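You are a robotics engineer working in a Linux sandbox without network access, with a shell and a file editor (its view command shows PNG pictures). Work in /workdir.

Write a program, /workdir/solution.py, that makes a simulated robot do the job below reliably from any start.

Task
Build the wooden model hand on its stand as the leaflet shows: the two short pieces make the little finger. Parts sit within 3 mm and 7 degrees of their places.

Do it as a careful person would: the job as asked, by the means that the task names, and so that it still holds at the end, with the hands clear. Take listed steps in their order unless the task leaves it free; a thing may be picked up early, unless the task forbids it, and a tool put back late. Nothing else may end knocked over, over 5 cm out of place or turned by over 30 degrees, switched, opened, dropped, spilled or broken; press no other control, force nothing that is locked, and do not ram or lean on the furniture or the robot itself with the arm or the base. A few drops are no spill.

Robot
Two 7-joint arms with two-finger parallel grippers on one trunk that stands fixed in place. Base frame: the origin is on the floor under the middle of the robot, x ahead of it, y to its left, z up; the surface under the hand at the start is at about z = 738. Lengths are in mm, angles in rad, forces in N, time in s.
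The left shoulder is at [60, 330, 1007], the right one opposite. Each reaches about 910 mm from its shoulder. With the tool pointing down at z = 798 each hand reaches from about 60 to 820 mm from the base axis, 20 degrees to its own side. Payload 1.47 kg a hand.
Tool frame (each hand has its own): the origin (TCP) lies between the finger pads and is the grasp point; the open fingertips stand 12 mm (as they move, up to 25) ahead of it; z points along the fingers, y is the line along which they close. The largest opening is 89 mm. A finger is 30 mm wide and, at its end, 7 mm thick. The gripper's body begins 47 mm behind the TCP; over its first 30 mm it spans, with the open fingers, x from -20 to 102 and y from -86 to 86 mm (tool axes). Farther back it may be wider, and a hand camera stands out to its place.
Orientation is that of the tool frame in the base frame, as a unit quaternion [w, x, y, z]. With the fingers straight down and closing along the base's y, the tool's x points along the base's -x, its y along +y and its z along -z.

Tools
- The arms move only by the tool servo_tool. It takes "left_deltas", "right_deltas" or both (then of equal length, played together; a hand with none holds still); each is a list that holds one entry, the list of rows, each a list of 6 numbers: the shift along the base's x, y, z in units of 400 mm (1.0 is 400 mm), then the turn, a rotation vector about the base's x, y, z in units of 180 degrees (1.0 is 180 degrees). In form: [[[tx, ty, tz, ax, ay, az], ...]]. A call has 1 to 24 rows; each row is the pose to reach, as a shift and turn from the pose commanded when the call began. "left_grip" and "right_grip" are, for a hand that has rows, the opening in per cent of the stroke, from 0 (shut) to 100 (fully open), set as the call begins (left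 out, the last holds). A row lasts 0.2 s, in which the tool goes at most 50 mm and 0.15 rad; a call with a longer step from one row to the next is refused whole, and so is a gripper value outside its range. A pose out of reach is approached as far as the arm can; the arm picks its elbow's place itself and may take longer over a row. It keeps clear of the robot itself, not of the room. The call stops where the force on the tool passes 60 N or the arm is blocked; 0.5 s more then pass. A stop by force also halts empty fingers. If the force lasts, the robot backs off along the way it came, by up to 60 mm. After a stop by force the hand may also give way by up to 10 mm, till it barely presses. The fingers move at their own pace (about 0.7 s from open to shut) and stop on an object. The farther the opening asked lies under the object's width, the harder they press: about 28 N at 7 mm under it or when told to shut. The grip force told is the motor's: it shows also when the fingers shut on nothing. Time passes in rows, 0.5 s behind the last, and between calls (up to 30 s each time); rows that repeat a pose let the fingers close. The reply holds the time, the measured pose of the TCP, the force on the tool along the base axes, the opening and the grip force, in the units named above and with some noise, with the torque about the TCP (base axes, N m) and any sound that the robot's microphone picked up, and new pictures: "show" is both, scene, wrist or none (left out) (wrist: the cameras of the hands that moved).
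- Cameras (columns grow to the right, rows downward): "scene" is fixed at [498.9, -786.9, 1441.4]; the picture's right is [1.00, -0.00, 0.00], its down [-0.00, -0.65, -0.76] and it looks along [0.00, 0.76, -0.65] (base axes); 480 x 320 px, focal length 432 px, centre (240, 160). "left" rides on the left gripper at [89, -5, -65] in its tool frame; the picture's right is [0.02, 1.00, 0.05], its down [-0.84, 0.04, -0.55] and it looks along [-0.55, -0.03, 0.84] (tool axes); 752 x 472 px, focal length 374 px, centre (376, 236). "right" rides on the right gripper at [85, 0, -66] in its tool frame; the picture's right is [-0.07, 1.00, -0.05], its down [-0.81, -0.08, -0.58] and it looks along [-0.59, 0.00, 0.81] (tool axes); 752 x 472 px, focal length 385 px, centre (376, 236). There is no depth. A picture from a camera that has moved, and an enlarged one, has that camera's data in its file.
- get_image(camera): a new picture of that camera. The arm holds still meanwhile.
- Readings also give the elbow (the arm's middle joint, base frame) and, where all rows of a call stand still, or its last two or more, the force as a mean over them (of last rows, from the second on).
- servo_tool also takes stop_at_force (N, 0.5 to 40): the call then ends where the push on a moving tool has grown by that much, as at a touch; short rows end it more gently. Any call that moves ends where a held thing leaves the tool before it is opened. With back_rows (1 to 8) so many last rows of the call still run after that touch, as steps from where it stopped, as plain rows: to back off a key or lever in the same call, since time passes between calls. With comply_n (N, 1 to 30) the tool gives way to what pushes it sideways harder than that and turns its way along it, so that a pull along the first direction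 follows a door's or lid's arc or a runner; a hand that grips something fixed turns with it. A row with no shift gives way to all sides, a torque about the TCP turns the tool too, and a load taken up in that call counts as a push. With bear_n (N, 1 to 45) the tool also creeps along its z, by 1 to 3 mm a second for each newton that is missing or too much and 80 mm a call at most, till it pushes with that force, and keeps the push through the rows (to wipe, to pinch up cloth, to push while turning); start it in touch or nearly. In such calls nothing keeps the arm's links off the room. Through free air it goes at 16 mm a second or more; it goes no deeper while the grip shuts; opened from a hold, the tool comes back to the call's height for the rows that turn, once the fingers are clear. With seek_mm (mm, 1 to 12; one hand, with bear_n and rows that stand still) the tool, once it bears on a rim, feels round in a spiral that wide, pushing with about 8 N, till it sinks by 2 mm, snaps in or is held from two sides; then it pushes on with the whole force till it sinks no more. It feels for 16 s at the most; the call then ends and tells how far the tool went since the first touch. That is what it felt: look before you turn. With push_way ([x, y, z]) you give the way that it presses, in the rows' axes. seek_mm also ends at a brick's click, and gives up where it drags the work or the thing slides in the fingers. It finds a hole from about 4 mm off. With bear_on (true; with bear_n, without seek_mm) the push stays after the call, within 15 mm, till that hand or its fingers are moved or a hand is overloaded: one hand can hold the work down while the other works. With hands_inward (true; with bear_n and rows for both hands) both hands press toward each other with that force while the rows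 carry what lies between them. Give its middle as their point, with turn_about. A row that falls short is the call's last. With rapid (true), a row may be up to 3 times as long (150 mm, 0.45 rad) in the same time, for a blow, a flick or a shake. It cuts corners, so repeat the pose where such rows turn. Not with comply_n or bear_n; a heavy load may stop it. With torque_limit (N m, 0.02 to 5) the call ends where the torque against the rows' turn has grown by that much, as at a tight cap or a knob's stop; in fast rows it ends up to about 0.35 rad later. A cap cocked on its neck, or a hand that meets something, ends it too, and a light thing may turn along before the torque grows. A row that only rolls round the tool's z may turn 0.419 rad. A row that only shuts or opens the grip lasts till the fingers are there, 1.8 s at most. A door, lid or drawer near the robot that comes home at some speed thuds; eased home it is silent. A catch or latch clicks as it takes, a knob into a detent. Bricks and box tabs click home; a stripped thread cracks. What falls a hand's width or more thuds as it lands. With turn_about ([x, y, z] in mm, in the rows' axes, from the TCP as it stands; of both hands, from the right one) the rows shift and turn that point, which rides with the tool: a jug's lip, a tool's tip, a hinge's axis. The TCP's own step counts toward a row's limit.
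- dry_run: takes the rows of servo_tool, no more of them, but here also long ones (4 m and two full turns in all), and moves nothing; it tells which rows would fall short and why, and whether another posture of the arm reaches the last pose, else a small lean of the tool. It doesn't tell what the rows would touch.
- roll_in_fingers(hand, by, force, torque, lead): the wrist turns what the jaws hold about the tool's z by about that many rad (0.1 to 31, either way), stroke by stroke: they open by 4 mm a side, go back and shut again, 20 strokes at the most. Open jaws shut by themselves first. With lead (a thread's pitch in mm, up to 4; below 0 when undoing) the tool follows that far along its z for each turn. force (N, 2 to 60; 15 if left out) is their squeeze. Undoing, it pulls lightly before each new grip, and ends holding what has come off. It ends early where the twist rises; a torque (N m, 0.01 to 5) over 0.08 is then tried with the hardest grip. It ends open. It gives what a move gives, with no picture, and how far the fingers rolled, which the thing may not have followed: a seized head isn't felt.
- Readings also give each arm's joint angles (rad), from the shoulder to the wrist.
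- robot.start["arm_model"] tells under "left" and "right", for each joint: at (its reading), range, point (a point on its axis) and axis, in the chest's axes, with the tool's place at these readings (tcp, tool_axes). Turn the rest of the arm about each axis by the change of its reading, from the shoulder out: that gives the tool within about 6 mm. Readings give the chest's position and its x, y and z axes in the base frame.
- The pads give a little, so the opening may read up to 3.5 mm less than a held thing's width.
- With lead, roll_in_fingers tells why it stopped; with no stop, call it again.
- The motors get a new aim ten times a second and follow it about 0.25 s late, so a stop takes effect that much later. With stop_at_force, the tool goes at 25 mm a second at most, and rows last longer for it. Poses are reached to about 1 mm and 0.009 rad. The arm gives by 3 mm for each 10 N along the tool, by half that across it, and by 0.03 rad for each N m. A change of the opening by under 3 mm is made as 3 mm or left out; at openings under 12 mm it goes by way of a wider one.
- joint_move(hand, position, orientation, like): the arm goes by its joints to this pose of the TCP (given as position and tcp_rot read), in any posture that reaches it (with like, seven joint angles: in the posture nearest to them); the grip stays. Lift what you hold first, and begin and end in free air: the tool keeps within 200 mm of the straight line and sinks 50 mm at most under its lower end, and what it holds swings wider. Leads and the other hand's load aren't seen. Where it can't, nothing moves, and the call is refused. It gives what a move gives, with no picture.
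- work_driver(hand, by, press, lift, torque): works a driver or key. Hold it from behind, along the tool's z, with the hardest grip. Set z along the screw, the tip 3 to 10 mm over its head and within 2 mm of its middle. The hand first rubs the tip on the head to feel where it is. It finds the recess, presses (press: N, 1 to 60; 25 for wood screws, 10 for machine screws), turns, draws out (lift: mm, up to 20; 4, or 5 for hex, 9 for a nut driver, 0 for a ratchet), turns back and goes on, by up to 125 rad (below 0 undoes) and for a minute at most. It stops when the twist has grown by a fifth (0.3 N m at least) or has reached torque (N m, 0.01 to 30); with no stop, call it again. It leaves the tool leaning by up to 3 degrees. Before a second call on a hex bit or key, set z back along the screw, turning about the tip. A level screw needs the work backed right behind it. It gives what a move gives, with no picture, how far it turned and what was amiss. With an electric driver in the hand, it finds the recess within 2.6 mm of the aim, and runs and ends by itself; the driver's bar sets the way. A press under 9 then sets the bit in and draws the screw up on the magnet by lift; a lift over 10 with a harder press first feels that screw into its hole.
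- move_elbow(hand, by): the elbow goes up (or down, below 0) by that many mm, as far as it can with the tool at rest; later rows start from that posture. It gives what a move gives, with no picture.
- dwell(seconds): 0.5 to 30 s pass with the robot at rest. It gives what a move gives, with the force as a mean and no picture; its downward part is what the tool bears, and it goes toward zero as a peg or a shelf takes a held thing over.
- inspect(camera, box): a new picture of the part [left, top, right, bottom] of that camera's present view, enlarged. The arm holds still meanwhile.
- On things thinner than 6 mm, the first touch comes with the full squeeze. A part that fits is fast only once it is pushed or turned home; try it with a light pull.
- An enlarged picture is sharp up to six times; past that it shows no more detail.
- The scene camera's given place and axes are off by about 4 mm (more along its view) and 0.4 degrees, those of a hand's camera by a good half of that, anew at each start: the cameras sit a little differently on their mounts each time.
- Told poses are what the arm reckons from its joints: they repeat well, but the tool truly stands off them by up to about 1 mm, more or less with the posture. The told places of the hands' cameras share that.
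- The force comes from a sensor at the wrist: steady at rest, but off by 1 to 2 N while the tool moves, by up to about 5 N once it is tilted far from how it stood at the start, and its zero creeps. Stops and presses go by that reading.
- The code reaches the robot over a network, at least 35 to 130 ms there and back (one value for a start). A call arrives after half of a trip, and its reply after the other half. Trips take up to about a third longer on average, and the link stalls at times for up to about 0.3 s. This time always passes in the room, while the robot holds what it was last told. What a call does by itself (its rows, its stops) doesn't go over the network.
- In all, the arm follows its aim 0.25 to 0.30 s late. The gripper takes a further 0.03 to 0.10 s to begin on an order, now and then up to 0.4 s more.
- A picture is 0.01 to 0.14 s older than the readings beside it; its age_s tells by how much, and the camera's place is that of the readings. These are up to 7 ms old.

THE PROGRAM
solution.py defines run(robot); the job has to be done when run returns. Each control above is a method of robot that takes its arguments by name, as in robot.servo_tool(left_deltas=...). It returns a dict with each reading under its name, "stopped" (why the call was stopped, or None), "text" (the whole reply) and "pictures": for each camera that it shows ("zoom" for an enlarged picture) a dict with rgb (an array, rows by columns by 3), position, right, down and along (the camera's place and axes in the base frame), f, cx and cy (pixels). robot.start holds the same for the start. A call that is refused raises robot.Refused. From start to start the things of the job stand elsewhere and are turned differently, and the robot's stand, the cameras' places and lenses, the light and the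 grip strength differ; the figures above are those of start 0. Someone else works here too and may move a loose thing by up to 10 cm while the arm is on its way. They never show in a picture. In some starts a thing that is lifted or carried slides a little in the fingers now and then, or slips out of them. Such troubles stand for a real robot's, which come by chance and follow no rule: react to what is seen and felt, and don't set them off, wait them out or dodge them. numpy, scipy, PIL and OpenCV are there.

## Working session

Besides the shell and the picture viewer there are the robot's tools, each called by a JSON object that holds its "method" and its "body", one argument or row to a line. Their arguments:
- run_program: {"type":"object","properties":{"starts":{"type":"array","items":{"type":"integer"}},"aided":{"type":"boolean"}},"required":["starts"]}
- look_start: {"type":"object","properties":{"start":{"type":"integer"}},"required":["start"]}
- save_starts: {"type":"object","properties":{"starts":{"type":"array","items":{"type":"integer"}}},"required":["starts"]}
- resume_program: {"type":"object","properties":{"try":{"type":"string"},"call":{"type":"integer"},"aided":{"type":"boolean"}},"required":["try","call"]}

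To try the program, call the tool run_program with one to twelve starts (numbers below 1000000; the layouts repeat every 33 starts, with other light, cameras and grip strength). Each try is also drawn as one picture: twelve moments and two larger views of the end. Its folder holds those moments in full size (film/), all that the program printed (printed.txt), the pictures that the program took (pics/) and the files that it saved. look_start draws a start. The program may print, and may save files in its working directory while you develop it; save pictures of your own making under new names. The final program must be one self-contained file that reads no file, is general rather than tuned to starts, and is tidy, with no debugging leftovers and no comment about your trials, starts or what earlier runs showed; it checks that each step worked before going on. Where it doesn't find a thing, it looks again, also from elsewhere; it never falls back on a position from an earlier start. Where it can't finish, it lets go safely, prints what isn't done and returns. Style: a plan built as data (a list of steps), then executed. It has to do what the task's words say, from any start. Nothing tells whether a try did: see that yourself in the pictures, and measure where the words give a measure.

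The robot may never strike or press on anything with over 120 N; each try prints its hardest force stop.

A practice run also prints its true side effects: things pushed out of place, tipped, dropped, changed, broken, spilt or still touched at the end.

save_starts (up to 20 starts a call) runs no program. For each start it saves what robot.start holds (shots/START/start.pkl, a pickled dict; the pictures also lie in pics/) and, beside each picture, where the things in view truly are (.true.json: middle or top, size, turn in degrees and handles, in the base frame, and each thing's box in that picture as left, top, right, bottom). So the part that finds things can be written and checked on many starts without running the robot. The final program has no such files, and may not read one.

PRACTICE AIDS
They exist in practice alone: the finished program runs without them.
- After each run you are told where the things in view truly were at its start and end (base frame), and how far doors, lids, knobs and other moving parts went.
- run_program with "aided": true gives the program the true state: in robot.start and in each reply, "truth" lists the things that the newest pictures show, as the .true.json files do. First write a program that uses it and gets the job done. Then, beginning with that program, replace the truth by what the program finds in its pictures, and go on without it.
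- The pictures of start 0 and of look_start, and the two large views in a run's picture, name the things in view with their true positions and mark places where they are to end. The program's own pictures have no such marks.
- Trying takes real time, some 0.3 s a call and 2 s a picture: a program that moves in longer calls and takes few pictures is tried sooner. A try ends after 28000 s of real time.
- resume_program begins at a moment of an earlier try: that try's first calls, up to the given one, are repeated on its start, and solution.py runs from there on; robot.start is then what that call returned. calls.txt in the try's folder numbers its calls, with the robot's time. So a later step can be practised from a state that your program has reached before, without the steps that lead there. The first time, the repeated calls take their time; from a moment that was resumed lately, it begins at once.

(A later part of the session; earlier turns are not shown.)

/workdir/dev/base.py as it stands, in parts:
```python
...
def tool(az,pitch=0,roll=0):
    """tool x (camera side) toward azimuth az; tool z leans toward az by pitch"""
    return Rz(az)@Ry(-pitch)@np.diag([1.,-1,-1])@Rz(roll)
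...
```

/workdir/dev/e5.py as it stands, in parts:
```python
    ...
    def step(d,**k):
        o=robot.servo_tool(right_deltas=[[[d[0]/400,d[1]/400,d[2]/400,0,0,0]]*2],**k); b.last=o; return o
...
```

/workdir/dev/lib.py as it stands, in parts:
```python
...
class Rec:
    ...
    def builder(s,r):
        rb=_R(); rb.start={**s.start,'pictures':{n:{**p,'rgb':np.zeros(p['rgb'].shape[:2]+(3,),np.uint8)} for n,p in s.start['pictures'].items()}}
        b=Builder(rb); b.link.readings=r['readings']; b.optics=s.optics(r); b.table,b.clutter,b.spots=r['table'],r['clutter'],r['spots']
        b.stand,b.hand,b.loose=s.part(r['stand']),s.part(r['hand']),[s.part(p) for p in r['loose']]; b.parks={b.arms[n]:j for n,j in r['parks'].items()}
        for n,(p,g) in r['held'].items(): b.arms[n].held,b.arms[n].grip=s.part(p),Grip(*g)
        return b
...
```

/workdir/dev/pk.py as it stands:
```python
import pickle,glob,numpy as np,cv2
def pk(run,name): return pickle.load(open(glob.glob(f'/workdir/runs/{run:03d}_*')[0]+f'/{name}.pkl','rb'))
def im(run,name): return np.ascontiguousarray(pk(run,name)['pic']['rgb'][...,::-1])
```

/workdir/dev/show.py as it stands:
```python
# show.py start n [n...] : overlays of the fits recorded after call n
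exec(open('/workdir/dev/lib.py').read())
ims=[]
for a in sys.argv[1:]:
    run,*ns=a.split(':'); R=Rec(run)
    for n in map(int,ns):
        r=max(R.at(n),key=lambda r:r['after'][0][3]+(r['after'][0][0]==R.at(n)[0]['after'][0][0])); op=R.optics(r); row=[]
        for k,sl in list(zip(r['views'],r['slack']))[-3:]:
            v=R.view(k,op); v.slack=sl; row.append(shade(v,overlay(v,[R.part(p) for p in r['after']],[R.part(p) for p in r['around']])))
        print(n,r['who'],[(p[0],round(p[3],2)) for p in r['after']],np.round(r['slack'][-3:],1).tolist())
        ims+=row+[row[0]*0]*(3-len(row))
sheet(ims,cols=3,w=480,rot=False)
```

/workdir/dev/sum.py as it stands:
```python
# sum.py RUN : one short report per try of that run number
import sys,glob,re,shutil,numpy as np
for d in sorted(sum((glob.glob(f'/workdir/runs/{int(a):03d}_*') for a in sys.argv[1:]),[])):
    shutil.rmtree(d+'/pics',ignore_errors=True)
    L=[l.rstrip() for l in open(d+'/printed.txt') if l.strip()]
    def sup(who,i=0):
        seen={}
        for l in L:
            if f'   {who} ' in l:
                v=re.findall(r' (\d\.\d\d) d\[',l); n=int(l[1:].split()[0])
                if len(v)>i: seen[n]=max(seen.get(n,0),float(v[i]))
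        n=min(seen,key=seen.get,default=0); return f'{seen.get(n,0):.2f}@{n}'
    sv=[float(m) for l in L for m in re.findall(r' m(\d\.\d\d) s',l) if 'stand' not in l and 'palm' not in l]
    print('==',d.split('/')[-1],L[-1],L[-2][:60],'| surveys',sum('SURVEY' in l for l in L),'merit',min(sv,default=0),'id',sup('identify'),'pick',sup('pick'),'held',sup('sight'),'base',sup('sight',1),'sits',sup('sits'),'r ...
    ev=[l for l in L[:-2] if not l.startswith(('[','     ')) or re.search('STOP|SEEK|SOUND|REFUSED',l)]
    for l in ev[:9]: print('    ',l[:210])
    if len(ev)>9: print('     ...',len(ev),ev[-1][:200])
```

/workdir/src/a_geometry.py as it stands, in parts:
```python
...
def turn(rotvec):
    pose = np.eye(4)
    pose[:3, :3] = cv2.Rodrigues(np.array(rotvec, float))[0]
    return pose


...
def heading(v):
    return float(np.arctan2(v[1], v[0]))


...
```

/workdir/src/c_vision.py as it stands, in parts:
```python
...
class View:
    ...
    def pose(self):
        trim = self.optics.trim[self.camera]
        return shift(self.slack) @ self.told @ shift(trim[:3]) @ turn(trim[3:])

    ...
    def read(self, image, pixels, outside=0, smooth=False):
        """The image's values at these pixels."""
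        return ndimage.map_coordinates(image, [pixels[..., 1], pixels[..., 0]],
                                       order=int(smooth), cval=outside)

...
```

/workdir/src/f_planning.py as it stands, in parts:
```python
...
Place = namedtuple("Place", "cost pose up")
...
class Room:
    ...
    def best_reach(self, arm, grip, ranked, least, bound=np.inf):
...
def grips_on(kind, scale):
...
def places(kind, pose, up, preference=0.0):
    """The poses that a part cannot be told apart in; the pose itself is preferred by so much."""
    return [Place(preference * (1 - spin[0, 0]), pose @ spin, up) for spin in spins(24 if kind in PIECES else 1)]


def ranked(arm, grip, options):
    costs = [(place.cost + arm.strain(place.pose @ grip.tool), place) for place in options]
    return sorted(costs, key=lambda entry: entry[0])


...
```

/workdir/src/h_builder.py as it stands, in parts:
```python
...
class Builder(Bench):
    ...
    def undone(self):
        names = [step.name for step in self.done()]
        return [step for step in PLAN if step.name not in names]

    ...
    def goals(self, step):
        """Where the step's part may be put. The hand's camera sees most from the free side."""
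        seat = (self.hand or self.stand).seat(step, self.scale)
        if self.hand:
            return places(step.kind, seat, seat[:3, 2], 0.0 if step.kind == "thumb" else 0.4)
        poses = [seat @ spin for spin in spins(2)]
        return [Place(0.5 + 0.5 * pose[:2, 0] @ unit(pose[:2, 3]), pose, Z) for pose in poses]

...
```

{"method": "run_program", "body": {
  "starts": [1,2,3,4,5,9]
}}

```text
start 1: the program ran to its end; ended at 2240 s after 1002 calls; force stops 0; side effects: none; picture: runs/016_start1/film.png
truly, at the start (base frame, mm): wrist stand middle [583.0, -74.0, 769.0], turned 137.0 degrees; wooden palm middle [808.0, -209.0, 786.0], turned -64.0 degrees; long finger joint middle [641.0, -185.0, 761.0], turned -13.0 degrees; long fingertip middle [612.0, 256.0, 762.0], turned -70.0 degrees; long finger joint middle [446.0, -55.0, 761.0], turned 114.0 degrees; long fingertip middle [647.0, 87.0, 762.0], turned 178.0 degrees; long finger joint middle [455.0, 181.0, 761.0], turned 26.0 degrees; long fingertip middle [738.0, -139.0, 762.0], turned -29.0 degrees; short finger joint middle [526.0, -2.0, 754.0], turned 14.0 degrees; short fingertip middle [487.0, 204.0, 755.0], turned -9.0 degrees; thick thumb middle [739.0, 9.0, 765.0], turned -178.0 degrees; peg board middle [527.0, 101.0, 746.0], turned -54.0 degrees; grooved post middle [772.0, -322.0, 818.0], turned -82.0 degrees
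truly, at the end (base frame, mm): wrist stand middle [584.0, -75.0, 769.0], turned 137.0 degrees; wooden palm middle [579.0, -69.0, 835.0], turned -43.0 degrees; long finger joint middle [576.0, -67.0, 898.0], turned -69.0 degrees; long fingertip middle [612.0, 256.0, 762.0], turned -70.0 degrees; long finger joint middle [559.0, -51.0, 893.0], turned 113.0 degrees; long fingertip middle [647.0, 87.0, 762.0], turned 178.0 degrees; long finger joint middle [594.0, -83.0, 894.0], turned -63.0 degrees; long fingertip middle [738.0, -139.0, 762.0], turned -29.0 degrees; short finger joint middle [526.0, -2.0, 754.0], turned 14.0 degrees; short fingertip middle [487.0, 204.0, 755.0], turned -9.0 degrees; thick thumb middle [532.0, -25.0, 847.0], turned -171.0 degrees; door lever middle [697.0, 703.0, 1016.0], turned to -0.0 degrees (shut 0.0, open 40.0); grooved post middle [772.0, -322.0, 818.0], turned -82.0 degrees
truly, parts that move: door lever turns from 0 (shut) to 40 (open) degrees: -0 at the start, -0 to -0 on the way, -0 at the end

start 2: the program ran to its end; ended at 512 s after 367 calls; force stops 0; side effects: none; picture: runs/016_start2/film.png
truly, at the start (base frame, mm): wrist stand middle [666.0, 29.0, 775.0], turned 101.0 degrees; wooden palm middle [604.0, -194.0, 792.0], turned 148.0 degrees; long finger joint middle [571.0, 237.0, 768.0], turned 137.0 degrees; long fingertip middle [457.0, 32.0, 769.0], turned -73.0 degrees; long finger joint middle [698.0, 173.0, 780.0], turned 153.0 degrees; long fingertip middle [462.0, 128.0, 769.0], turned 166.0 degrees; long finger joint middle [575.0, -125.0, 768.0], turned -128.0 degrees; long fingertip middle [539.0, -60.0, 769.0], turned -107.0 degrees; short finger joint middle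 [502.0, -144.0, 762.0], turned 136.0 degrees; short fingertip middle [782.0, -95.0, 762.0], turned -110.0 degrees; thick thumb middle [592.0, -304.0, 772.0], turned -110.0 degrees; peg board middle [614.0, 157.0, 754.0], turned -86.0 degrees; grooved post middle [662.0, -363.0, 827.0], turned -66.0 degrees; peep sight middle [576.0, -403.0, 766.0], turned -105.0 degrees; grooved post middle [719.0, -338.0, 827.0], turned -66.0 degrees
truly, at the end (base frame, mm): wrist stand middle [666.0, 29.0, 775.0], turned 101.0 degrees; wooden palm middle [667.0, 21.0, 838.0], turned 101.0 degrees; long finger joint middle [668.0, 18.0, 897.0], turned 58.0 degrees; long fingertip middle [672.0, -4.0, 927.0], turned -55.0 degrees; long finger joint middle [664.0, 39.0, 893.0], turned 87.0 degrees; long fingertip middle [664.0, 39.0, 928.0], turned 117.0 degrees; long finger joint middle [672.0, -4.0, 892.0], turned -68.0 degrees; long fingertip middle [668.0, 18.0, 932.0], turned -124.0 degrees; short finger joint middle [660.0, 60.0, 881.0], turned 107.0 degrees; short fingertip middle [660.0, 60.0, 904.0], turned -177.0 degrees; thick thumb middle [679.0, -38.0, 849.0], turned -84.0 degrees; grooved post middle [662.0, -363.0, 827.0], turned -66.0 degrees; peep sight middle [576.0, -403.0, 766.0], turned -105.0 degrees; grooved post middle [719.0, -338.0, 827.0], turned -66.0 degrees; post holder middle [719.0, -338.0, 755.0], turned -66.0 degrees

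start 3: the program ran to its end; ended at 1620 s after 1282 calls; force stops 0; side effects: none; picture: runs/016_start3/film.png
truly, at the start (base frame, mm): wrist stand middle [626.0, -78.0, 767.0], turned 95.0 degrees; wooden palm middle [816.0, -179.0, 782.0], turned -96.0 degrees; long finger joint middle [574.0, 128.0, 771.0], turned 175.0 degrees; long fingertip middle [639.0, 335.0, 744.0], turned 42.0 degrees; long finger joint middle [552.0, 10.0, 759.0], turned 167.0 degrees; long fingertip middle [471.0, -34.0, 760.0], turned -100.0 degrees; long finger joint middle [517.0, 46.0, 771.0], turned -50.0 degrees; long fingertip middle [517.0, -12.0, 760.0], turned 1.0 degrees; short finger joint middle [638.0, 139.0, 754.0], turned -15.0 degrees; short fingertip middle [699.0, 88.0, 754.0], turned 124.0 degrees; thick thumb middle [712.0, 12.0, 764.0], turned 29.0 degrees; peg board middle [520.0, 102.0, 746.0], turned -46.0 degrees
truly, at the end (base frame, mm): wrist stand middle [627.0, -76.0, 767.0], turned 95.0 degrees; wooden palm middle [626.0, -69.0, 827.0], turned -84.0 degrees; long finger joint middle [626.0, -66.0, 884.0], turned 108.0 degrees; long fingertip middle [639.0, 335.0, 744.0], turned 42.0 degrees; long finger joint middle [628.0, -87.0, 880.0], turned -51.0 degrees; long fingertip middle [624.0, -45.0, 914.0], turned -122.0 degrees; long finger joint middle [624.0, -45.0, 879.0], turned -97.0 degrees; long fingertip middle [626.0, -66.0, 918.0], turned -126.0 degrees; short finger joint middle [630.0, -107.0, 868.0], turned -136.0 degrees; short fingertip middle [699.0, 88.0, 754.0], turned 124.0 degrees; thick thumb middle [621.0, -11.0, 838.0], turned 21.0 degrees; door lever middle [649.0, 734.0, 1017.0], turned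 to -0.0 degrees (shut 0.0, open 40.0)
truly, parts that move: door lever turns from 0 (shut) to 40 (open) degrees: -0 at the start, -0 to -0 on the way, -0 at the end; light switch rocker turns from -7 (shut) to 7 (open) degrees: 7 at the start, 7 to 7 on the way, 7 at the end

start 4: the program ran to its end; ended at 425 s after 351 calls; force stops 0; side effects: none; picture: runs/016_start4/film.png
truly, at the start (base frame, mm): wrist stand middle [587.0, -46.0, 762.0], turned -64.0 degrees; wooden palm middle [705.0, -323.0, 778.0], turned -169.0 degrees; long finger joint middle [473.0, -10.0, 755.0], turned -165.0 degrees; long fingertip middle [428.0, 96.0, 767.0], turned 26.0 degrees; long finger joint middle [663.0, -190.0, 755.0], turned -18.0 degrees; long fingertip middle [499.0, -47.0, 756.0], turned -65.0 degrees; long finger joint middle [638.0, -127.0, 755.0], turned 128.0 degrees; long fingertip middle [381.0, 76.0, 756.0], turned 18.0 degrees; short finger joint middle [752.0, -140.0, 749.0], turned 169.0 degrees; short fingertip middle [510.0, -189.0, 749.0], turned 81.0 degrees; thick thumb middle [415.0, -57.0, 759.0], turned -172.0 degrees; peg board middle [515.0, 116.0, 741.0], turned -48.0 degrees; grooved post middle [762.0, -396.0, 815.0], turned -63.0 degrees; peep sight middle [688.0, -488.0, 753.0], turned -87.0 degrees; leaflet middle [815.0, 83.0, 856.0], turned -61.0 degrees; grooved post middle [817.0, -368.0, 815.0], turned -63.0 degrees
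truly, at the end (base frame, mm): wrist stand middle [587.0, -46.0, 762.0], turned -64.0 degrees; wooden palm middle [590.0, -52.0, 822.0], turned 116.0 degrees; long finger joint middle [591.0, -55.0, 878.0], turned -109.0 degrees; long fingertip middle [591.0, -55.0, 912.0], turned 95.0 degrees; long finger joint middle [601.0, -74.0, 873.0], turned 81.0 degrees; long fingertip middle [582.0, -36.0, 909.0], turned -35.0 degrees; long finger joint middle [582.0, -36.0, 874.0], turned -54.0 degrees; long fingertip middle [601.0, -74.0, 908.0], turned 73.0 degrees; short finger joint middle [573.0, -18.0, 863.0], turned 81.0 degrees; short fingertip middle [574.0, -17.0, 885.0], turned -163.0 degrees; thick thumb middle [615.0, -104.0, 832.0], turned -169.0 degrees; door lever middle [722.0, 668.0, 1013.0], turned to -0.0 degrees (shut 0.0, open 40.0); peep sight middle [688.0, -488.0, 753.0], turned -87.0 degrees; grooved post middle [762.0, -396.0, 815.0], turned -63.0 degrees
truly, parts that move: door lever turns from 0 (shut) to 40 (open) degrees: -0 at the start, -0 to -0 on the way, -0 at the end

start 5: the program ran to its end; ended at 447 s after 345 calls; force stops 0; side effects: none; picture: runs/016_start5/film.png
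truly, at the start (base frame, mm): wrist stand middle [769.0, 13.0, 769.0], turned -52.0 degrees; wooden palm middle [614.0, -112.0, 786.0], turned 153.0 degrees; long finger joint middle [503.0, 190.0, 762.0], turned -150.0 degrees; long fingertip middle [440.0, 126.0, 763.0], turned -80.0 degrees; long finger joint middle [676.0, -28.0, 762.0], turned -23.0 degrees; long fingertip middle [570.0, 276.0, 763.0], turned -29.0 degrees; long finger joint middle [666.0, 222.0, 762.0], turned 49.0 degrees; long fingertip middle [753.0, 147.0, 763.0], turned 144.0 degrees; short finger joint middle [585.0, 170.0, 768.0], turned -123.0 degrees; short fingertip middle [611.0, 297.0, 756.0], turned -100.0 degrees; thick thumb middle [669.0, -179.0, 766.0], turned 14.0 degrees; peg board middle [549.0, 100.0, 748.0], turned -51.0 degrees
truly, at the end (base frame, mm): wrist stand middle [769.0, 13.0, 769.0], turned -53.0 degrees; wooden palm middle [774.0, 7.0, 831.0], turned 126.0 degrees; long finger joint middle [763.0, 22.0, 886.0], turned 144.0 degrees; long fingertip middle [788.0, -13.0, 921.0], turned -101.0 degrees; long finger joint middle [788.0, -13.0, 885.0], turned -16.0 degrees; long fingertip middle [763.0, 22.0, 922.0], turned -115.0 degrees; long finger joint middle [776.0, 4.0, 890.0], turned 12.0 degrees; long fingertip middle [775.0, 4.0, 926.0], turned 99.0 degrees; short finger joint middle [751.0, 40.0, 874.0], turned -93.0 degrees; short fingertip middle [751.0, 40.0, 897.0], turned -147.0 degrees; thick thumb middle [808.0, -41.0, 842.0], turned 23.0 degrees; door lever middle [618.0, 753.0, 1019.0], turned to -0.0 degrees (shut 0.0, open 40.0)
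truly, parts that move: door lever turns from 0 (shut) to 40 (open) degrees: -0 at the start, -0 to -0 on the way, -0 at the end

start 9: the program ran to its end; ended at 422 s after 335 calls; force stops 0; side effects: none; picture: runs/016_start9/film.png
truly, at the start (base frame, mm): wrist stand middle [596.0, 461.0, 764.0], turned -105.0 degrees; wooden palm middle [732.0, 466.0, 781.0], turned 78.0 degrees; long finger joint middle [328.0, 505.0, 756.0], turned 178.0 degrees; long fingertip middle [429.0, 485.0, 770.0], turned 46.0 degrees; long finger joint middle [552.0, 256.0, 756.0], turned 117.0 degrees; long fingertip middle [616.0, 353.0, 757.0], turned -175.0 degrees; long finger joint middle [357.0, 276.0, 756.0], turned 15.0 degrees; long fingertip middle [311.0, 472.0, 757.0], turned 121.0 degrees; short finger joint middle [478.0, 334.0, 750.0], turned -77.0 degrees; short fingertip middle [433.0, 357.0, 739.0], turned -113.0 degrees; thick thumb middle [819.0, 514.0, 761.0], turned 135.0 degrees; peg board middle [375.0, 439.0, 742.0], turned -23.0 degrees; leaflet middle [571.0, 683.0, 867.0], turned -10.0 degrees
truly, at the end (base frame, mm): wrist stand middle [596.0, 461.0, 764.0], turned -105.0 degrees; wooden palm middle [598.0, 468.0, 828.0], turned -104.0 degrees; long finger joint middle [594.0, 450.0, 884.0], turned -56.0 degrees; long fingertip middle [599.0, 472.0, 926.0], turned -82.0 degrees; long finger joint middle [605.0, 493.0, 883.0], turned 26.0 degrees; long fingertip middle [605.0, 494.0, 920.0], turned 122.0 degrees; long finger joint middle [599.0, 472.0, 889.0], turned 173.0 degrees; long fingertip middle [594.0, 450.0, 921.0], turned 92.0 degrees; short finger joint middle [588.0, 428.0, 872.0], turned 168.0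 degrees; short fingertip middle [588.0, 429.0, 896.0], turned -43.0 degrees; thick thumb middle [613.0, 527.0, 840.0], turned 137.0 degrees; leaflet middle [571.0, 683.0, 867.0], turned -10.0 degrees; peg board middle [375.0, 439.0, 742.0], turned -23.0 degrees; light switch rocker middle [488.0, 874.0, 1185.0], turned to 7.0 degrees (shut -7.0, open 7.0)
truly, parts that move: light switch rocker turns from -7 (shut) to 7 (open) degrees: 7 at the start, 7 to 7 on the way, 7 at the end; door lever turns from 0 (shut) to 40 (open) degrees: -0 at the start, -0 to -0 on the way, -0 at the end
```

```bash
cd /workdir && python3 dev/sum.py 16
```

```text
== 016_start1 [1002 t2230 c2358] END Not done: little finger's joint, index finger's tip, middle  | surveys 27 merit 0.88 id 0.78@68 pick 0.88@71 held 0.78@132 base 0.80@77 sits 0.81@115 rests 0
     [83 t128 c26]   STOP servo_tool stopped in row 14 (right hand): the force on the tool changed by as much as was asked; the commanded pose now lies on the row's line, as far along as the tool got
     [110 t158 c28]   STOP servo_tool stopped in row 11 (right hand): the force on the tool changed by as much as was asked; the commanded pose now lies on the row's line, as far along as the tool got
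     [138 t193 c31]   STOP servo_tool stopped in row 7 (left hand): the force on the tool changed by as much as was asked; the commanded pose now lies on the row's line, as far along as the tool got
     [139 t211 c31]   SEEK time: 211.0 left_position: [556.9, -47.2, 906.0] left_tcp_rot: [0.07, 0.907, -0.381, 0.164] left_ft_force: [-3.5, 2.6, 7.4] left_mean force: [-1.89, 1.78, 6.31] left_moment: [-0.05, -0.02,
     little finger's joint: no grip on the short joint is in reach
     little finger's joint: no grip on the short joint is in reach
     little finger's joint: no grip on the short joint is in reach
     little finger's joint: no grip on the short joint is in reach
     little finger's joint: no grip on the short joint is in reach
     ... 32 little finger's joint: no grip on the short joint is in reach
== 016_start2 [367 t512 c68] END The hand is built. | surveys 1 merit 1.21 id 0.74@65 pick 0.65@68 held 0.70@233 base 0.73@139 sits 0.75@121 rests 0
     [145 t210 c32]   STOP servo_tool stopped in row 7 (right hand): the force on the tool changed by as much as was asked; the commanded pose now lies on the row's line, as far along as the tool got
     [146 t228 c32]   SEEK time: 228.3 left_position: [443.8, 430.8, 1089.7] left_tcp_rot: [0.358, 0.735, -0.14, 0.559] left_ft_force: [0.4, 0.3, 0.3] left_mean force: [0.53, 0.26, 0.5] left_moment: [0.04, 0.06, -0.
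     [175 t266 c37]   STOP servo_tool stopped in row 12 (left hand): the force on the tool changed by as much as was asked; the commanded pose now lies on the row's line, as far along as the tool got
     [203 t298 c41]   STOP servo_tool stopped in row 7 (left hand): the force on the tool changed by as much as was asked; the commanded pose now lies on the row's line, as far along as the tool got
     [204 t316 c41]   SEEK time: 315.7 left_position: [661.2, 48.5, 910.4] left_tcp_rot: [0.106, 0.774, -0.61, 0.137] left_ft_force: [1.2, 1.7, 6.2] left_mean force: [-0.5, 0.68, 6.13] left_moment: [-0.05, 0.01, 0.0
== 016_start3 [1282 t1615 c296] END Not done: ring finger's tip, little finger's tip | surveys 30 merit 0.99 id 0.52@221 pick 0.76@224 held 0.45@240 base 0.58@240 sits 0.52@183 rests 0
     [116 t161 c25]   STOP servo_tool stopped in row 11 (left hand): the force on the tool changed by as much as was asked; the commanded pose now lies on the row's line, as far along as the tool got
     [177 t231 c39]   STOP servo_tool stopped in row 7 (left hand): the force on the tool changed by as much as was asked; the commanded pose now lies on the row's line, as far along as the tool got
     [178 t234 c39]   STOP servo_tool stopped in row 2 (left hand): it sank and bears again, or is held from two sides; the commanded pose is now the measured one
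     [178 t234 c39]   SEEK time: 234.3 left_position: [626.0, -68.3, 904.6] left_tcp_rot: [0.118, 0.727, -0.664, 0.131] left_ft_force: [0.0, 0.7, 1.6] left_mean force: [-0.95, 1.73, 4.3] left_moment: [-0.05, -0.03, 
     [245 t325 c58]   STOP servo_tool stopped in row 6 (right hand): the force on the tool changed by as much as was asked; the commanded pose now lies on the row's line, as far along as the tool got
     [246 t343 c58]   SEEK time: 342.6 left_position: [442.1, 433.1, 1091.9] left_tcp_rot: [0.423, 0.681, -0.236, 0.549] left_ft_force: [-0.7, 0.5, 1.4] left_mean force: [-0.6, 0.51, 1.35] left_moment: [0.21, 0.1, 0
     [247 t344 c58]   STOP servo_tool stopped in row 7 (right hand): the force on the tool changed by as much as was asked; the commanded pose now lies on the row's line, as far along as the tool got
     little finger's joint: the short joint stopped 5 mm short of its place
     ring finger's tip: no grip on the long tip is in reach
     ... 36 ring finger's tip: no grip on the long tip is in reach
== 016_start4 [351 t425 c81] END The hand is built. | surveys 1 merit 1.32 id 0.77@319 pick 0.65@329 held 0.73@219 base 0.56@100 sits 0.59@106 rests 0
     [220 t289 c61]   STOP servo_tool stopped in row 11 (right hand): the force on the tool changed by as much as was asked; the commanded pose now lies on the row's line, as far along as the tool got
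== 016_start5 [344 t446 c52] END The hand is built. | surveys 1 merit 1.2 id 0.80@173 pick 0.82@203 held 0.69@215 base 0.72@95 sits 0.83@193 rests 0
     [216 t278 c37]   STOP servo_tool stopped in row 7 (left hand): the force on the tool changed by as much as was asked; the commanded pose now lies on the row's line, as far along as the tool got
     [217 t297 c37]   SEEK time: 296.7 left_position: [743.8, 50.8, 886.2] left_tcp_rot: [0.083, 0.868, -0.463, 0.157] left_ft_force: [-2.1, -0.2, 6.5] left_mean force: [-1.91, 0.15, 5.69] left_moment: [-0.06, -0.02
     [269 t361 c44]   REFUSED joint_move was refused: it found no way there; nothing moved left [737.7, 148.5, 863.1] [0.346, 0.716, -0.024, 1.97, 0.222, -0.597, -0.087] [ 766.6    16.15 1027.79] [ 0.2   0.6   0.19 
== 016_start9 [334 t422 c63] END The hand is built. | surveys 1 merit 1.26 id 0.80@221 pick 0.77@224 held 0.44@207 base 0.79@66 sits 0.75@185 rests 0
     [169 t225 c38]   REFUSED joint_move was refused: it found no way there; nothing moved left [317.0, 517.1, 849.4] [-1.018, -0.103, -0.007, 2.601, 0.74, 1.077, -2.447] [588.45 433.88 977.45] [ 0.07  0.11 -0.03  2
     [208 t276 c46]   STOP servo_tool stopped in row 11 (left hand): the force on the tool changed by as much as was asked; the commanded pose now lies on the row's line, as far along as the tool got
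     [324 t411 c62]   STOP servo_tool stopped in row 12 (left hand): the force on the tool changed by as much as was asked; the commanded pose now lies on the row's line, as far along as the tool got
```

```bash
cd /workdir && sed -i "s/for l in ev\[:9\]: print('    ',l\[:210\])/for l in ev[:9]: print('    ',re.sub('the force on the tool changed.*','force',re.sub('SEEK.*','SEEK',l))[:130])/" dev/sum.py; 
s(){ grep -v '^$' runs/$1/printed.txt | awk -v a=$2 -v b=$3 '{n=substr($1,2)+0; if(substr($1,1,1)=="[") c=n; if(c>=a&&c<=b) print}' | grep -v identify | cut -c1-175; }; declare -f s > dev/fn.sh
s 016_start1 115 144; echo; s 016_start2 121 152; echo; s 016_start5 193 222; echo; s 016_start3 224 247; grep -E '^ *(145|146)\b' runs/016_start2/calls.txt | cut -c1-300
```

```text
[115 t162 c28]   sits lrs thumb 0.81 d[0.6 0.7 0.9] r[-1.6 -1.   0.2] palm 0.87 d[0.6 0.  0.4] r[-0.  -0.  -0.3]
[115 t162 c29] CHOOSE index finger's joint left [446. -56. 735.] cost 0.1+0.0+0.0 tcp[-4.1  0.  38.7] z[ 0.34 -0.   -0.94] to [555. -46. 907.]
[126 t180 c30]   pick l long joint 0.89 d[-0.2 -0.1  0.2] r[-0.  -0.   0.6]
[128 t184 c30]  PUT index finger's joint open -0.7 cost 0.2 tcp[554.9 -45.7 906.2] z[ 0.24 -0.24 -0.94] x [ 0.7 -0.7  0.3]
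[132 t185 c30]   sight lrs long joint 0.78 d[0.2 0.2 0.1] r[-0.1 -0.   0. ] palm 0.90 d[ 0.1 -1.  -0.1] r[0.2 0.  0.2]
[137 t190 c31]   sight lrs long joint 0.83 d[-0.2  0.1  0.2] r[0.1 0.  0. ] palm 0.87 d[-0.1  0.8  0.1] r[0.1 0.2 0.1]
[137 t190 c31]   above [ 0.53 15.71  0.01] [-0.2, 0.5, 0.4]
[138 t193 c31]   STOP servo_tool stopped in row 7 (left hand): the force on the tool changed by as much as was asked; the commanded pose now lies on the row's line, as far alo
[139 t211 c31]   SEEK time: 211.0 left_position: [556.9, -47.2, 906.0] left_tcp_rot: [0.07, 0.907, -0.381, 0.164] left_ft_force: [-3.5, 2.6, 7.4] left_mean force: [-1.89, 1.78
[139 t211 c31]   home [ 1.86 -0.16  0.02] [-3.5, 2.6, 7.4]
[144 t215 c31]   sits lrs long joint 0.91 d[ 1.7 -0.4  1.7] r[ 0.7 -0.4 -1.4] palm 0.83 d[ 1.6 -0.4  2. ] r[ 0.  -0.2  0.6]
[144 t215 c32] CHOOSE middle finger's joint right [ 641. -185.  736.] cost 0.0+0.0+0.4 tcp[ 3.5  0.  38.5] z[ 0. -0. -1.] to [579. -70. 914.]

[121 t182 c29]   sits lrs thumb 0.75 d[ 0.4  0.  -0.2] r[1.6 0.4 0. ] palm 0.78 d[-0.1  0.2 -0.5] r[-0.  -0.   0.4]
[121 t182 c30] CHOOSE index finger's joint right [ 575. -125.  746.] cost 0.3+0.0+0.2 tcp[-9.1  0.  37.6] z[ 0.64 -0.   -0.77] to [670. -12. 906.]
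[131 t193 c31]   pick r long joint 0.88 d[-0.4 -0.4  0.1] r[ 0.  -0.   2.8]
[134 t198 c31]  PUT index finger's joint open -0.1 cost 0.4 tcp[672.2 -12.2 905.8] z[ 0.07  0.64 -0.77] x [0.1 0.8 0.6]
[139 t202 c31]   sight lrs long joint 0.77 d[ 0.4 -0.   0.1] r[ 0.2 -0.2  0. ] palm 0.73 d[ 0.4  0.4 -0.2] r[-0.  -0.1 -0. ]
[144 t207 c32]   sight lrs long joint 0.76 d[0.3 0.1 0. ] r[ 0.1 -0.2 -0. ] palm 0.76 d[-0.2 -0.  -0.1] r[ 0.1 -0.   0. ]
[144 t207 c32]   above [ 0.85 15.65  0.  ] [0.0, 0.0, 0.1]
[145 t210 c32]   STOP servo_tool stopped in row 7 (right hand): the force on the tool changed by as much as was asked; the commanded pose now lies on the row's line, as far al
[146 t228 c32]   SEEK time: 228.3 left_position: [443.8, 430.8, 1089.7] left_tcp_rot: [0.358, 0.735, -0.14, 0.559] left_ft_force: [0.4, 0.3, 0.3] left_mean force: [0.53, 0.26,
[146 t228 c32]   home [ 2.65 -0.5   0.01] [0.5, -0.5, 6.4]
[151 t232 c32]   sits lrs long joint 0.80 d[ 1.  -0.4  0.2] r[-0.3 -0.2  0.3] palm 0.80 d[ 0.1 -0.3  0.5] r[-0.  -0.   1.2]
[151 t232 c36] CHOOSE middle finger's joint left [571. 237. 745.] cost 0.6+0.0+1.2 tcp[-16.1   0.   37. ] z[ 0.64 -0.   -0.77] to [665.  33. 911.]

[193 t252 c33]   sits lrs long joint 0.83 d[ 0.2 -0.4 -0.1] r[-0.5  0.1  0.7] palm 0.83 d[ 0.1 -0.2  0. ] r[-0.  -0.  -0.1]
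[193 t252 c36] CHOOSE little finger's joint left [585. 170. 750.] cost 0.9+1.1+2.2 tcp[-11.1   0.   31.9] z[ 0.34 -0.   -0.94] to [743.  48. 888.]
[203 t263 c36]   pick l short joint 0.82 d[0.1 0.  0.1] r[ -0.    0.  -10.7]
[206 t268 c36]  PUT little finger's joint open -0.5 cost 2.0 tcp[744.3  49.5 888.6] z[ 0.19 -0.28 -0.94] x [ 0.5 -0.8  0.3]
[210 t270 c36]   sight lrs short joint 0.75 d[0.3 0.1 0.1] r[-0.1 -0.  -0. ] palm 0.87 d[-0.5  0.2 -0.2] r[ 0.1  0.1 -0.1]
[215 t275 c37]   sight lrs short joint 0.66 d[0.2 0.1 0. ] r[-0.1  0.1  0. ] palm 0.86 d[ 0.  -0.3 -0. ] r[-0.1 -0.  -0.1]
[215 t275 c37]   sight lrs short joint 0.69 d[ 0.2 -0.8  1.1] r[-1.6  1.8  0. ] palm 0.86 d[ 0.4 -0.3  0.5] r[-0.1 -0.  -0.1]
[215 t275 c37]   above [ 0.39 14.88  0.01] [0.1, -0.1, -0.2]
[216 t278 c37]   STOP servo_tool stopped in row 7 (left hand): the force on the tool changed by as much as was asked; the commanded pose now lies on the row's line, as far alo
[217 t297 c37]   SEEK time: 296.7 left_position: [743.8, 50.8, 886.2] left_tcp_rot: [0.083, 0.868, -0.463, 0.157] left_ft_force: [-2.1, -0.2, 6.5] left_mean force: [-1.91, 0.1
[217 t297 c37]   home [ 1.44 -1.95  0.02] [-2.1, -0.2, 6.5]
[222 t301 c37]   sits lrs short joint 0.92 d[1.4 0.7 0.2] r[ 0.1 -0.2  0.4] palm 0.83 d[ 0.7 -0.6  0.4] r[-0.2 -0.  -1.8]
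[222 t301 c39] CHOOSE index finger's tip right [439. 126. 739.] cost 0.4+0.0+0.7 tcp[-12.6   0.   50.7] z[ 0.64 -0.   -0.77] to [778. -21. 947.]

[224 t298 c49]   pick r short joint 0.76 d[ 0.5  0.6 -0.2] r[ -0.    0.  -14.3]
[226 t302 c49]  PUT little finger's joint open -0.4 cost 2.4 tcp[ 628.6 -113.9  888.5] z[ 0.03 -0.34 -0.94] x [-0.1  0.9 -0.3]
[231 t306 c50]   sight lrs short joint 0.61 d[-0.6  0.1 -0.2] r[ 0.  -0.1  0. ] palm 0.68 d[ 0.3 -1.2 -0.7] r[-0.4  0.3  0.4]
[231 t306 c50]   sight lrs short joint 0.69 d[-1.7  0.9 -0.1] r[-2.2 -0.2  0.1] palm 0.68 d[-0.3 -1.3 -1.1] r[-0.4  0.3  0.4]
[236 t311 c51]   sight lrs short joint 0.43 d[-0.1 -0.  -0. ] r[ 0. -0.  0.] palm 0.64 d[ 0.3 -0.8  0.7] r[-0.6 -0.4 -0.3]
[236 t311 c51]   sight lrs short joint 0.41 d[ 0.5 -0.8 -0.5] r[-0.  -1.1  0.1] palm 0.64 d[ 0.3 -0.8  0.7] r[-0.6 -0.4 -0.3]
[236 t311 c51]   sight lrs short joint 0.42 d[-1.   1.9 -2. ] r[0.6 1.2 0.4] palm 0.64 d[ 0.3 -0.7  0.8] r[-0.6 -0.5 -0.3]
[236 t311 c51]   sight lrs short joint 0.44 d[ 0.8 -0.7  2.1] r[ 0.8 -1.7  0.5] palm 0.63 d[ 0.3 -0.8  0.6] r[-0.6 -0.4 -0.3]
[236 t311 c52]   sight lrs short joint 0.40 d[ 1.3 -2.6  3.8] r[-1.5 -1.7  0. ] palm 0.66 d[ 0.2 -0.8  0.7] r[-0.6 -0.4 -0.3]
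[236 t311 c52]   sight lrs short joint 0.55 d[-0.1 -2.9  4.7] r[-0.9  0.5  0.4] palm 0.64 d[ 0.3 -0.8  0.9] r[-0.6 -0.4 -0.3]
[236 t311 c52]   sight lrs short joint 0.39 d[ 3.1 -1.4  3.3] r[ 0.5 -5.2  1.7] palm 0.64 d[ 0.3 -0.7  0.8] r[-0.6 -0.4 -0.3]
[236 t311 c52]   sight lrs short joint 0.42 d[2.6 0.5 0.2] r[-0.1 -0.2 -0.1] palm 0.70 d[ 0.2 -0.6  0.8] r[-0.5 -0.4 -0.2]
[236 t311 c53]   sight lrs short joint 0.40 d[-0.2  1.4  1.1] r[-0.4 -0.  -0.1] palm 0.69 d[ 0.2 -0.6  0.7] r[-0.5 -0.4 -0.2]
[236 t311 c53]   sight lrs short joint 0.55 d[2.1 1.4 0.8] r[-0.1  0.8 -0.3] palm 0.69 d[ 0.2 -0.6  0.8] r[-0.5 -0.4 -0.2]
[240 t316 c53]   sight lrs short joint 0.26 d[ 0.  -0.   0.1] r[ 0. -0.  0.] palm 0.58 d[-0.3 -0.9  0.1] r[-0.5  0.1 -0.2]
[240 t316 c54]   sight lrs short joint 0.34 d[ 1.3 -2.6  1.3] r[-2.9 -1.9  0.1] palm 0.58 d[-0.1 -1.1  0.2] r[-0.5  0.  -0.3]
[240 t316 c54]   sight lrs short joint 0.39 d[-1.9  2.2  0.7] r[0.6 3.1 0.9] palm 0.56 d[-0.1 -1.   0.2] r[-0.5  0.  -0.2]
[240 t316 c54]   sight lrs short joint 0.45 d[ 0.8 -1.   1.3] r[-0.1 -0.4  0.2] palm 0.54 d[-0.2 -1.   0.2] r[-0.6  0.1 -0.2]
[240 t316 c54]   sight lrs short joint 0.40 d[ 0.8 -2.4  2.8] r[-1.1 -0.   0.1] palm 0.55 d[-0.2 -0.9  0.2] r[-0.5  0.  -0.2]
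[240 t316 c54]   sight lrs short joint 0.36 d[ 0.5 -4.9  2.4] r[-1.4  2.1  0.8] palm 0.52 d[-0.1 -0.8  0.2] r[-0.5 -0.  -0.2]
[240 t316 c55]   sight lrs short joint 0.40 d[ 0.3 -0.1  1.6] r[ 1.2 -0.1  0.1] palm 0.54 d[-0.  -0.8  0.2] r[-0.5 -0.  -0.2]
[240 t316 c55]   sight lrs short joint 0.29 d[-0.6  1.6  1.4] r[ 0.3 -1.2  0.1] palm 0.56 d[ 0.  -1.1  0.2] r[-0.6 -0.1 -0.3]
[240 t316 c55]   sight lrs short joint 0.12 d[-2.3 -0.2  0. ] r[-0.   0.2  0.1] palm 0.55 d[ 0.1 -0.8  0.2] r[-0.5 -0.1 -0.3]
[240 t316 c55]   sight lrs short joint 0.20 d[-2.2  0.1  0.4] r[-0.2  0.8 -0.2] palm 0.58 d[ 0.1 -1.4  0.4] r[-0.8 -0.1 -0.3]
[244 t320 c56]   sight lrs short joint 0.48 d[-0.1 -0.  -0. ] r[-0. -0.  0.] palm 0.61 d[ 0.6 -0.  -0.5] r[ 0.2 -0.2  0.1]
[244 t320 c56]   sight lrs short joint 0.60 d[ 1.1 -1.2  0.1] r[-0.7 -2.7 -0. ] palm 0.57 d[ 0.6 -0.1 -0.6] r[ 0.1 -0.2  0. ]
[244 t320 c56]   sight lrs short joint 0.38 d[-1.   2.7  0.2] r[0.3 0.7 0.2] palm 0.57 d[ 0.5  0.1 -0.5] r[ 0.2 -0.2  0. ]
[244 t320 c57]   sight lrs short joint 0.50 d[0.7 1.4 1.4] r[ 0.8 -2.1  0.8] palm 0.57 d[ 0.5  0.1 -0.5] r[ 0.2 -0.2  0.1]
[244 t320 c57]   sight lrs short joint 0.51 d[1.2 1.5 5.2] r[ 1.5 -2.6 -0. ] palm 0.59 d[ 0.5 -0.  -0.6] r[ 0.2 -0.2  0.1]
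[244 t320 c57]   sight lrs short joint 0.40 d[ 1.3 -4.6  3.4] r[-3.  -2.4 -0.7] palm 0.58 d[ 0.5 -0.1 -0.5] r[ 0.1 -0.2  0. ]
[244 t320 c57]   sight lrs short joint 0.61 d[2.4 0.2 5.3] r[-1.3  1.7 -0.7] palm 0.63 d[ 0.4 -0.  -0.6] r[ 0.2 -0.2  0.1]
[244 t320 c58]   sight lrs short joint 0.33 d[1.6 1.  1.7] r[-0.2 -0.3 -0.1] palm 0.71 d[ 0.3  0.2 -0.5] r[ 0.2 -0.1  0.1]
[244 t320 c58]   sight lrs short joint 0.42 d[ 1.8 -1.9  3.3] r[ 0.5 -1.2 -0.3] palm 0.69 d[ 0.4  0.4 -0.3] r[ 0.3 -0.2  0.2]
[244 t320 c58]   sight lrs short joint 0.28 d[ 0.4  1.2 -0.1] r[-0.7 -1.9  0.4] palm 0.69 d[ 0.3  0.2 -0.5] r[ 0.2 -0.1  0.2]
[244 t320 c58]   above [ 8.63 12.87  0.32] [0.1, -0.9, 0.4]
[245 t325 c58]   STOP servo_tool stopped in row 6 (right hand): the force on the tool changed by as much as was asked; the commanded pose now lies on the row's line, as far al
[246 t343 c58]   SEEK time: 342.6 left_position: [442.1, 433.1, 1091.9] left_tcp_rot: [0.423, 0.681, -0.236, 0.549] left_ft_force: [-0.7, 0.5, 1.4] left_mean force: [-0.6, 0.5
[247 t344 c58]   STOP servo_tool stopped in row 7 (right hand): the force on the tool changed by as much as was asked; the commanded pose now lies on the row's line, as far al
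little finger's joint: the short joint stopped 5 mm short of its place
145 210.2 s servo_tool
146 228.3 s servo_tool
```

```bash
cd /workdir && python3 dev/show.py 3:231:236 9:207 5:215; cat > /tmp/d3.py <<'E'
exec(open('/workdir/dev/lib.py').read())
for s in (1,3):
    R=Rec(s); r=[r for r in R.recs if r['who']=='state'][-1]; b=R.builder(r); step=b.undone()[0]
    part=[p for p in b.loose if p.kind==step.kind][0]; print(s,step.name,b.scale,part.pose,b.hand.pose[:3],b.spots)
    rooms=b.rooms(part); goals=b.goals(step); axis=part.pose[:3,2]
    starts=places(part.kind,part.pose,Z) if axis[2]>.7 else [Place(0, part.pose @ turn(heading(-part.pose[2]) * Z), Z)]
    for g in grips_on(step.kind,b.scale):
        o=[]
        for a,room in rooms.items():
            t=room.best_reach(a,g,ranked(a,g,starts),1.8); 
            v=room.best_reach(a,g,ranked(a,g,goals),0.8) if (t or s==1) else None
            o+=[t and round(t.cost,1),v and round(v.cost,1)]
        if o[1] or o[3] or (s==3 and any(o)): print(round(np.degrees(np.arcsin(g.tool[0,2]))),g.tool[:3,3].round(1),round(g.cost,1),*o)
E
python3 /tmp/d3.py
```

```text
231 sight [('short joint', np.float64(0.69)), ('palm', np.float64(0.68))] [[-1.4, -0.6, 0.0], [0.1, 0.0, 0.0], [-3.3, -0.7, 0.1]]
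236 sight [('short joint', np.float64(0.55)), ('palm', np.float64(0.64))] [[-1.2, -0.3, 2.0], [0.0, -0.0, -0.1], [0.9, 0.9, 0.6]]
207 sight [('short joint', np.float64(0.44)), ('palm', np.float64(0.83))] [[-0.1, 0.1, 0.1], [0.8, -0.7, 0.0], [0.6, 1.0, -0.5]]
215 sight [('short joint', np.float64(0.69)), ('palm', np.float64(0.86))] [[0.0, 0.0, -0.0], [-0.9, -0.9, 0.4], [-0.2, -0.1, -0.3]]
1 little finger's joint 1.065941417479769 [[  1.    -0.06   0.   526.02]
 [  0.06   1.    -0.    -3.52]
 [ -0.     0.     1.   735.3 ]
 [  0.     0.     0.     1.  ]] [[  0.73   0.68   0.   585.03]
 [ -0.68   0.73   0.   -75.4 ]
 [  0.    -0.     1.   784.28]] [array([456.  , -80.  , 734.97]), array([392.  ,  -8.  , 734.97]), array([696.  ,  12.  , 734.97]), array([ 564.  , -212.  ,  734.97]), array([ 660.  , -192.  ,  734.97])]
-20 [-7.  0. 40.] 4.2 None 2.6 None 1.6
-20 [-3.5  0.  42.1] 3.1 None None None 1.8
0 [-10.5   0.   39.2] 2.8 None None None 1.3
0 [-7.   0.  39.2] 1.8 None None None 1.5
0 [-3.5  0.  39.2] 1.6 None None None 1.8
0 [ 0.   0.  39.2] 1.6 None None None 1.4
0 [ 3.5  0.  39.2] 1.6 None None None 0.6
0 [ 7.   0.  39.2] 1.8 None None None 0.3
20 [-18.1   0.   34.2] 3.3 None None None 1.2
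20 [-14.6   0.   35.6] 2.1 None None None 1.6
20 [-11.1   0.   36.6] 1.7 None None None 2.1
20 [-7.6  0.  38. ] 1.7 None None None 2.8
40 [-23.1   0.   27.5] 3.7 None None None 1.2
40 [-19.6   0.   30.8] 2.1 None None None 1.8
40 [-16.1   0.   33.3] 2.1 None None None 3.2
60 [-24.7   0.   22.3] 3.0 None None None 1.9
60 [-21.2   0.   28.4] 2.8 None None None 1.9
75 [-23.5   0.   24.5] 3.5 None None None 1.6
75 [-20.    0.   35.1] 3.6 None None None 1.7
90 [-20.5   0.   29.2] 3.9 None None None 1.3
90 [-17.    0.   29.2] 3.9 None None None 2.2
-20 [-7.   0.  35.9] 3.0 None 3.7 None 1.7
-20 [-3.5  0.  38. ] 2.0 None None None 2.0
0 [-10.5   0.   35.1] 1.9 None None None 1.3
0 [-7.   0.  35.1] 1.0 None None None 1.5
0 [-3.5  0.  35.1] 0.5 None None None 1.8
0 [ 0.   0.  35.1] 0.5 None None None 1.4
0 [ 3.5  0.  35.1] 0.5 None None None 0.6
0 [ 7.   0.  35.1] 1.0 None None None 0.5
20 [-18.1   0.   30.1] 2.8 None None None 1.2
20 [-14.6   0.   31.5] 1.5 None None None 1.5
20 [-11.1   0.   32.5] 0.7 None None None 2.0
20 [-7.6  0.  33.9] 0.6 None None None 2.6
40 [-23.1   0.   23.4] 3.7 None None None 1.4
40 [-19.6   0.   26.7] 1.6 None None None 1.9
40 [-16.1   0.   29.2] 1.0 None None None 4.1
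75 [-20.   0.  31.] 2.3 None None None 1.8
90 [-20.5   0.   25.1] 2.4 None None None 1.4
90 [-17.    0.   25.1] 2.4 None None None 2.2
3 ring finger's tip 0.9631282732816777 [[ -0.84  -0.03  -0.53 652.05]
 [ -0.54   0.05   0.84 315.53]
 [ -0.     1.    -0.06 746.08]
 [  0.     0.     0.     1.  ]] [[  0.1    1.    -0.   627.5 ]
 [ -1.     0.1   -0.   -76.4 ]
 [ -0.     0.     1.   780.75]] [array([512.  , -68.  , 736.05]), array([432.  , -20.  , 736.05]), array([632.  ,  40.  , 736.05]), array([ 652.  , -208.  ,  736.05]), array([760.  ,   4.  , 736.05])]
75 [-23.5   0.   37.8] 2.0 1.7 None None None
```

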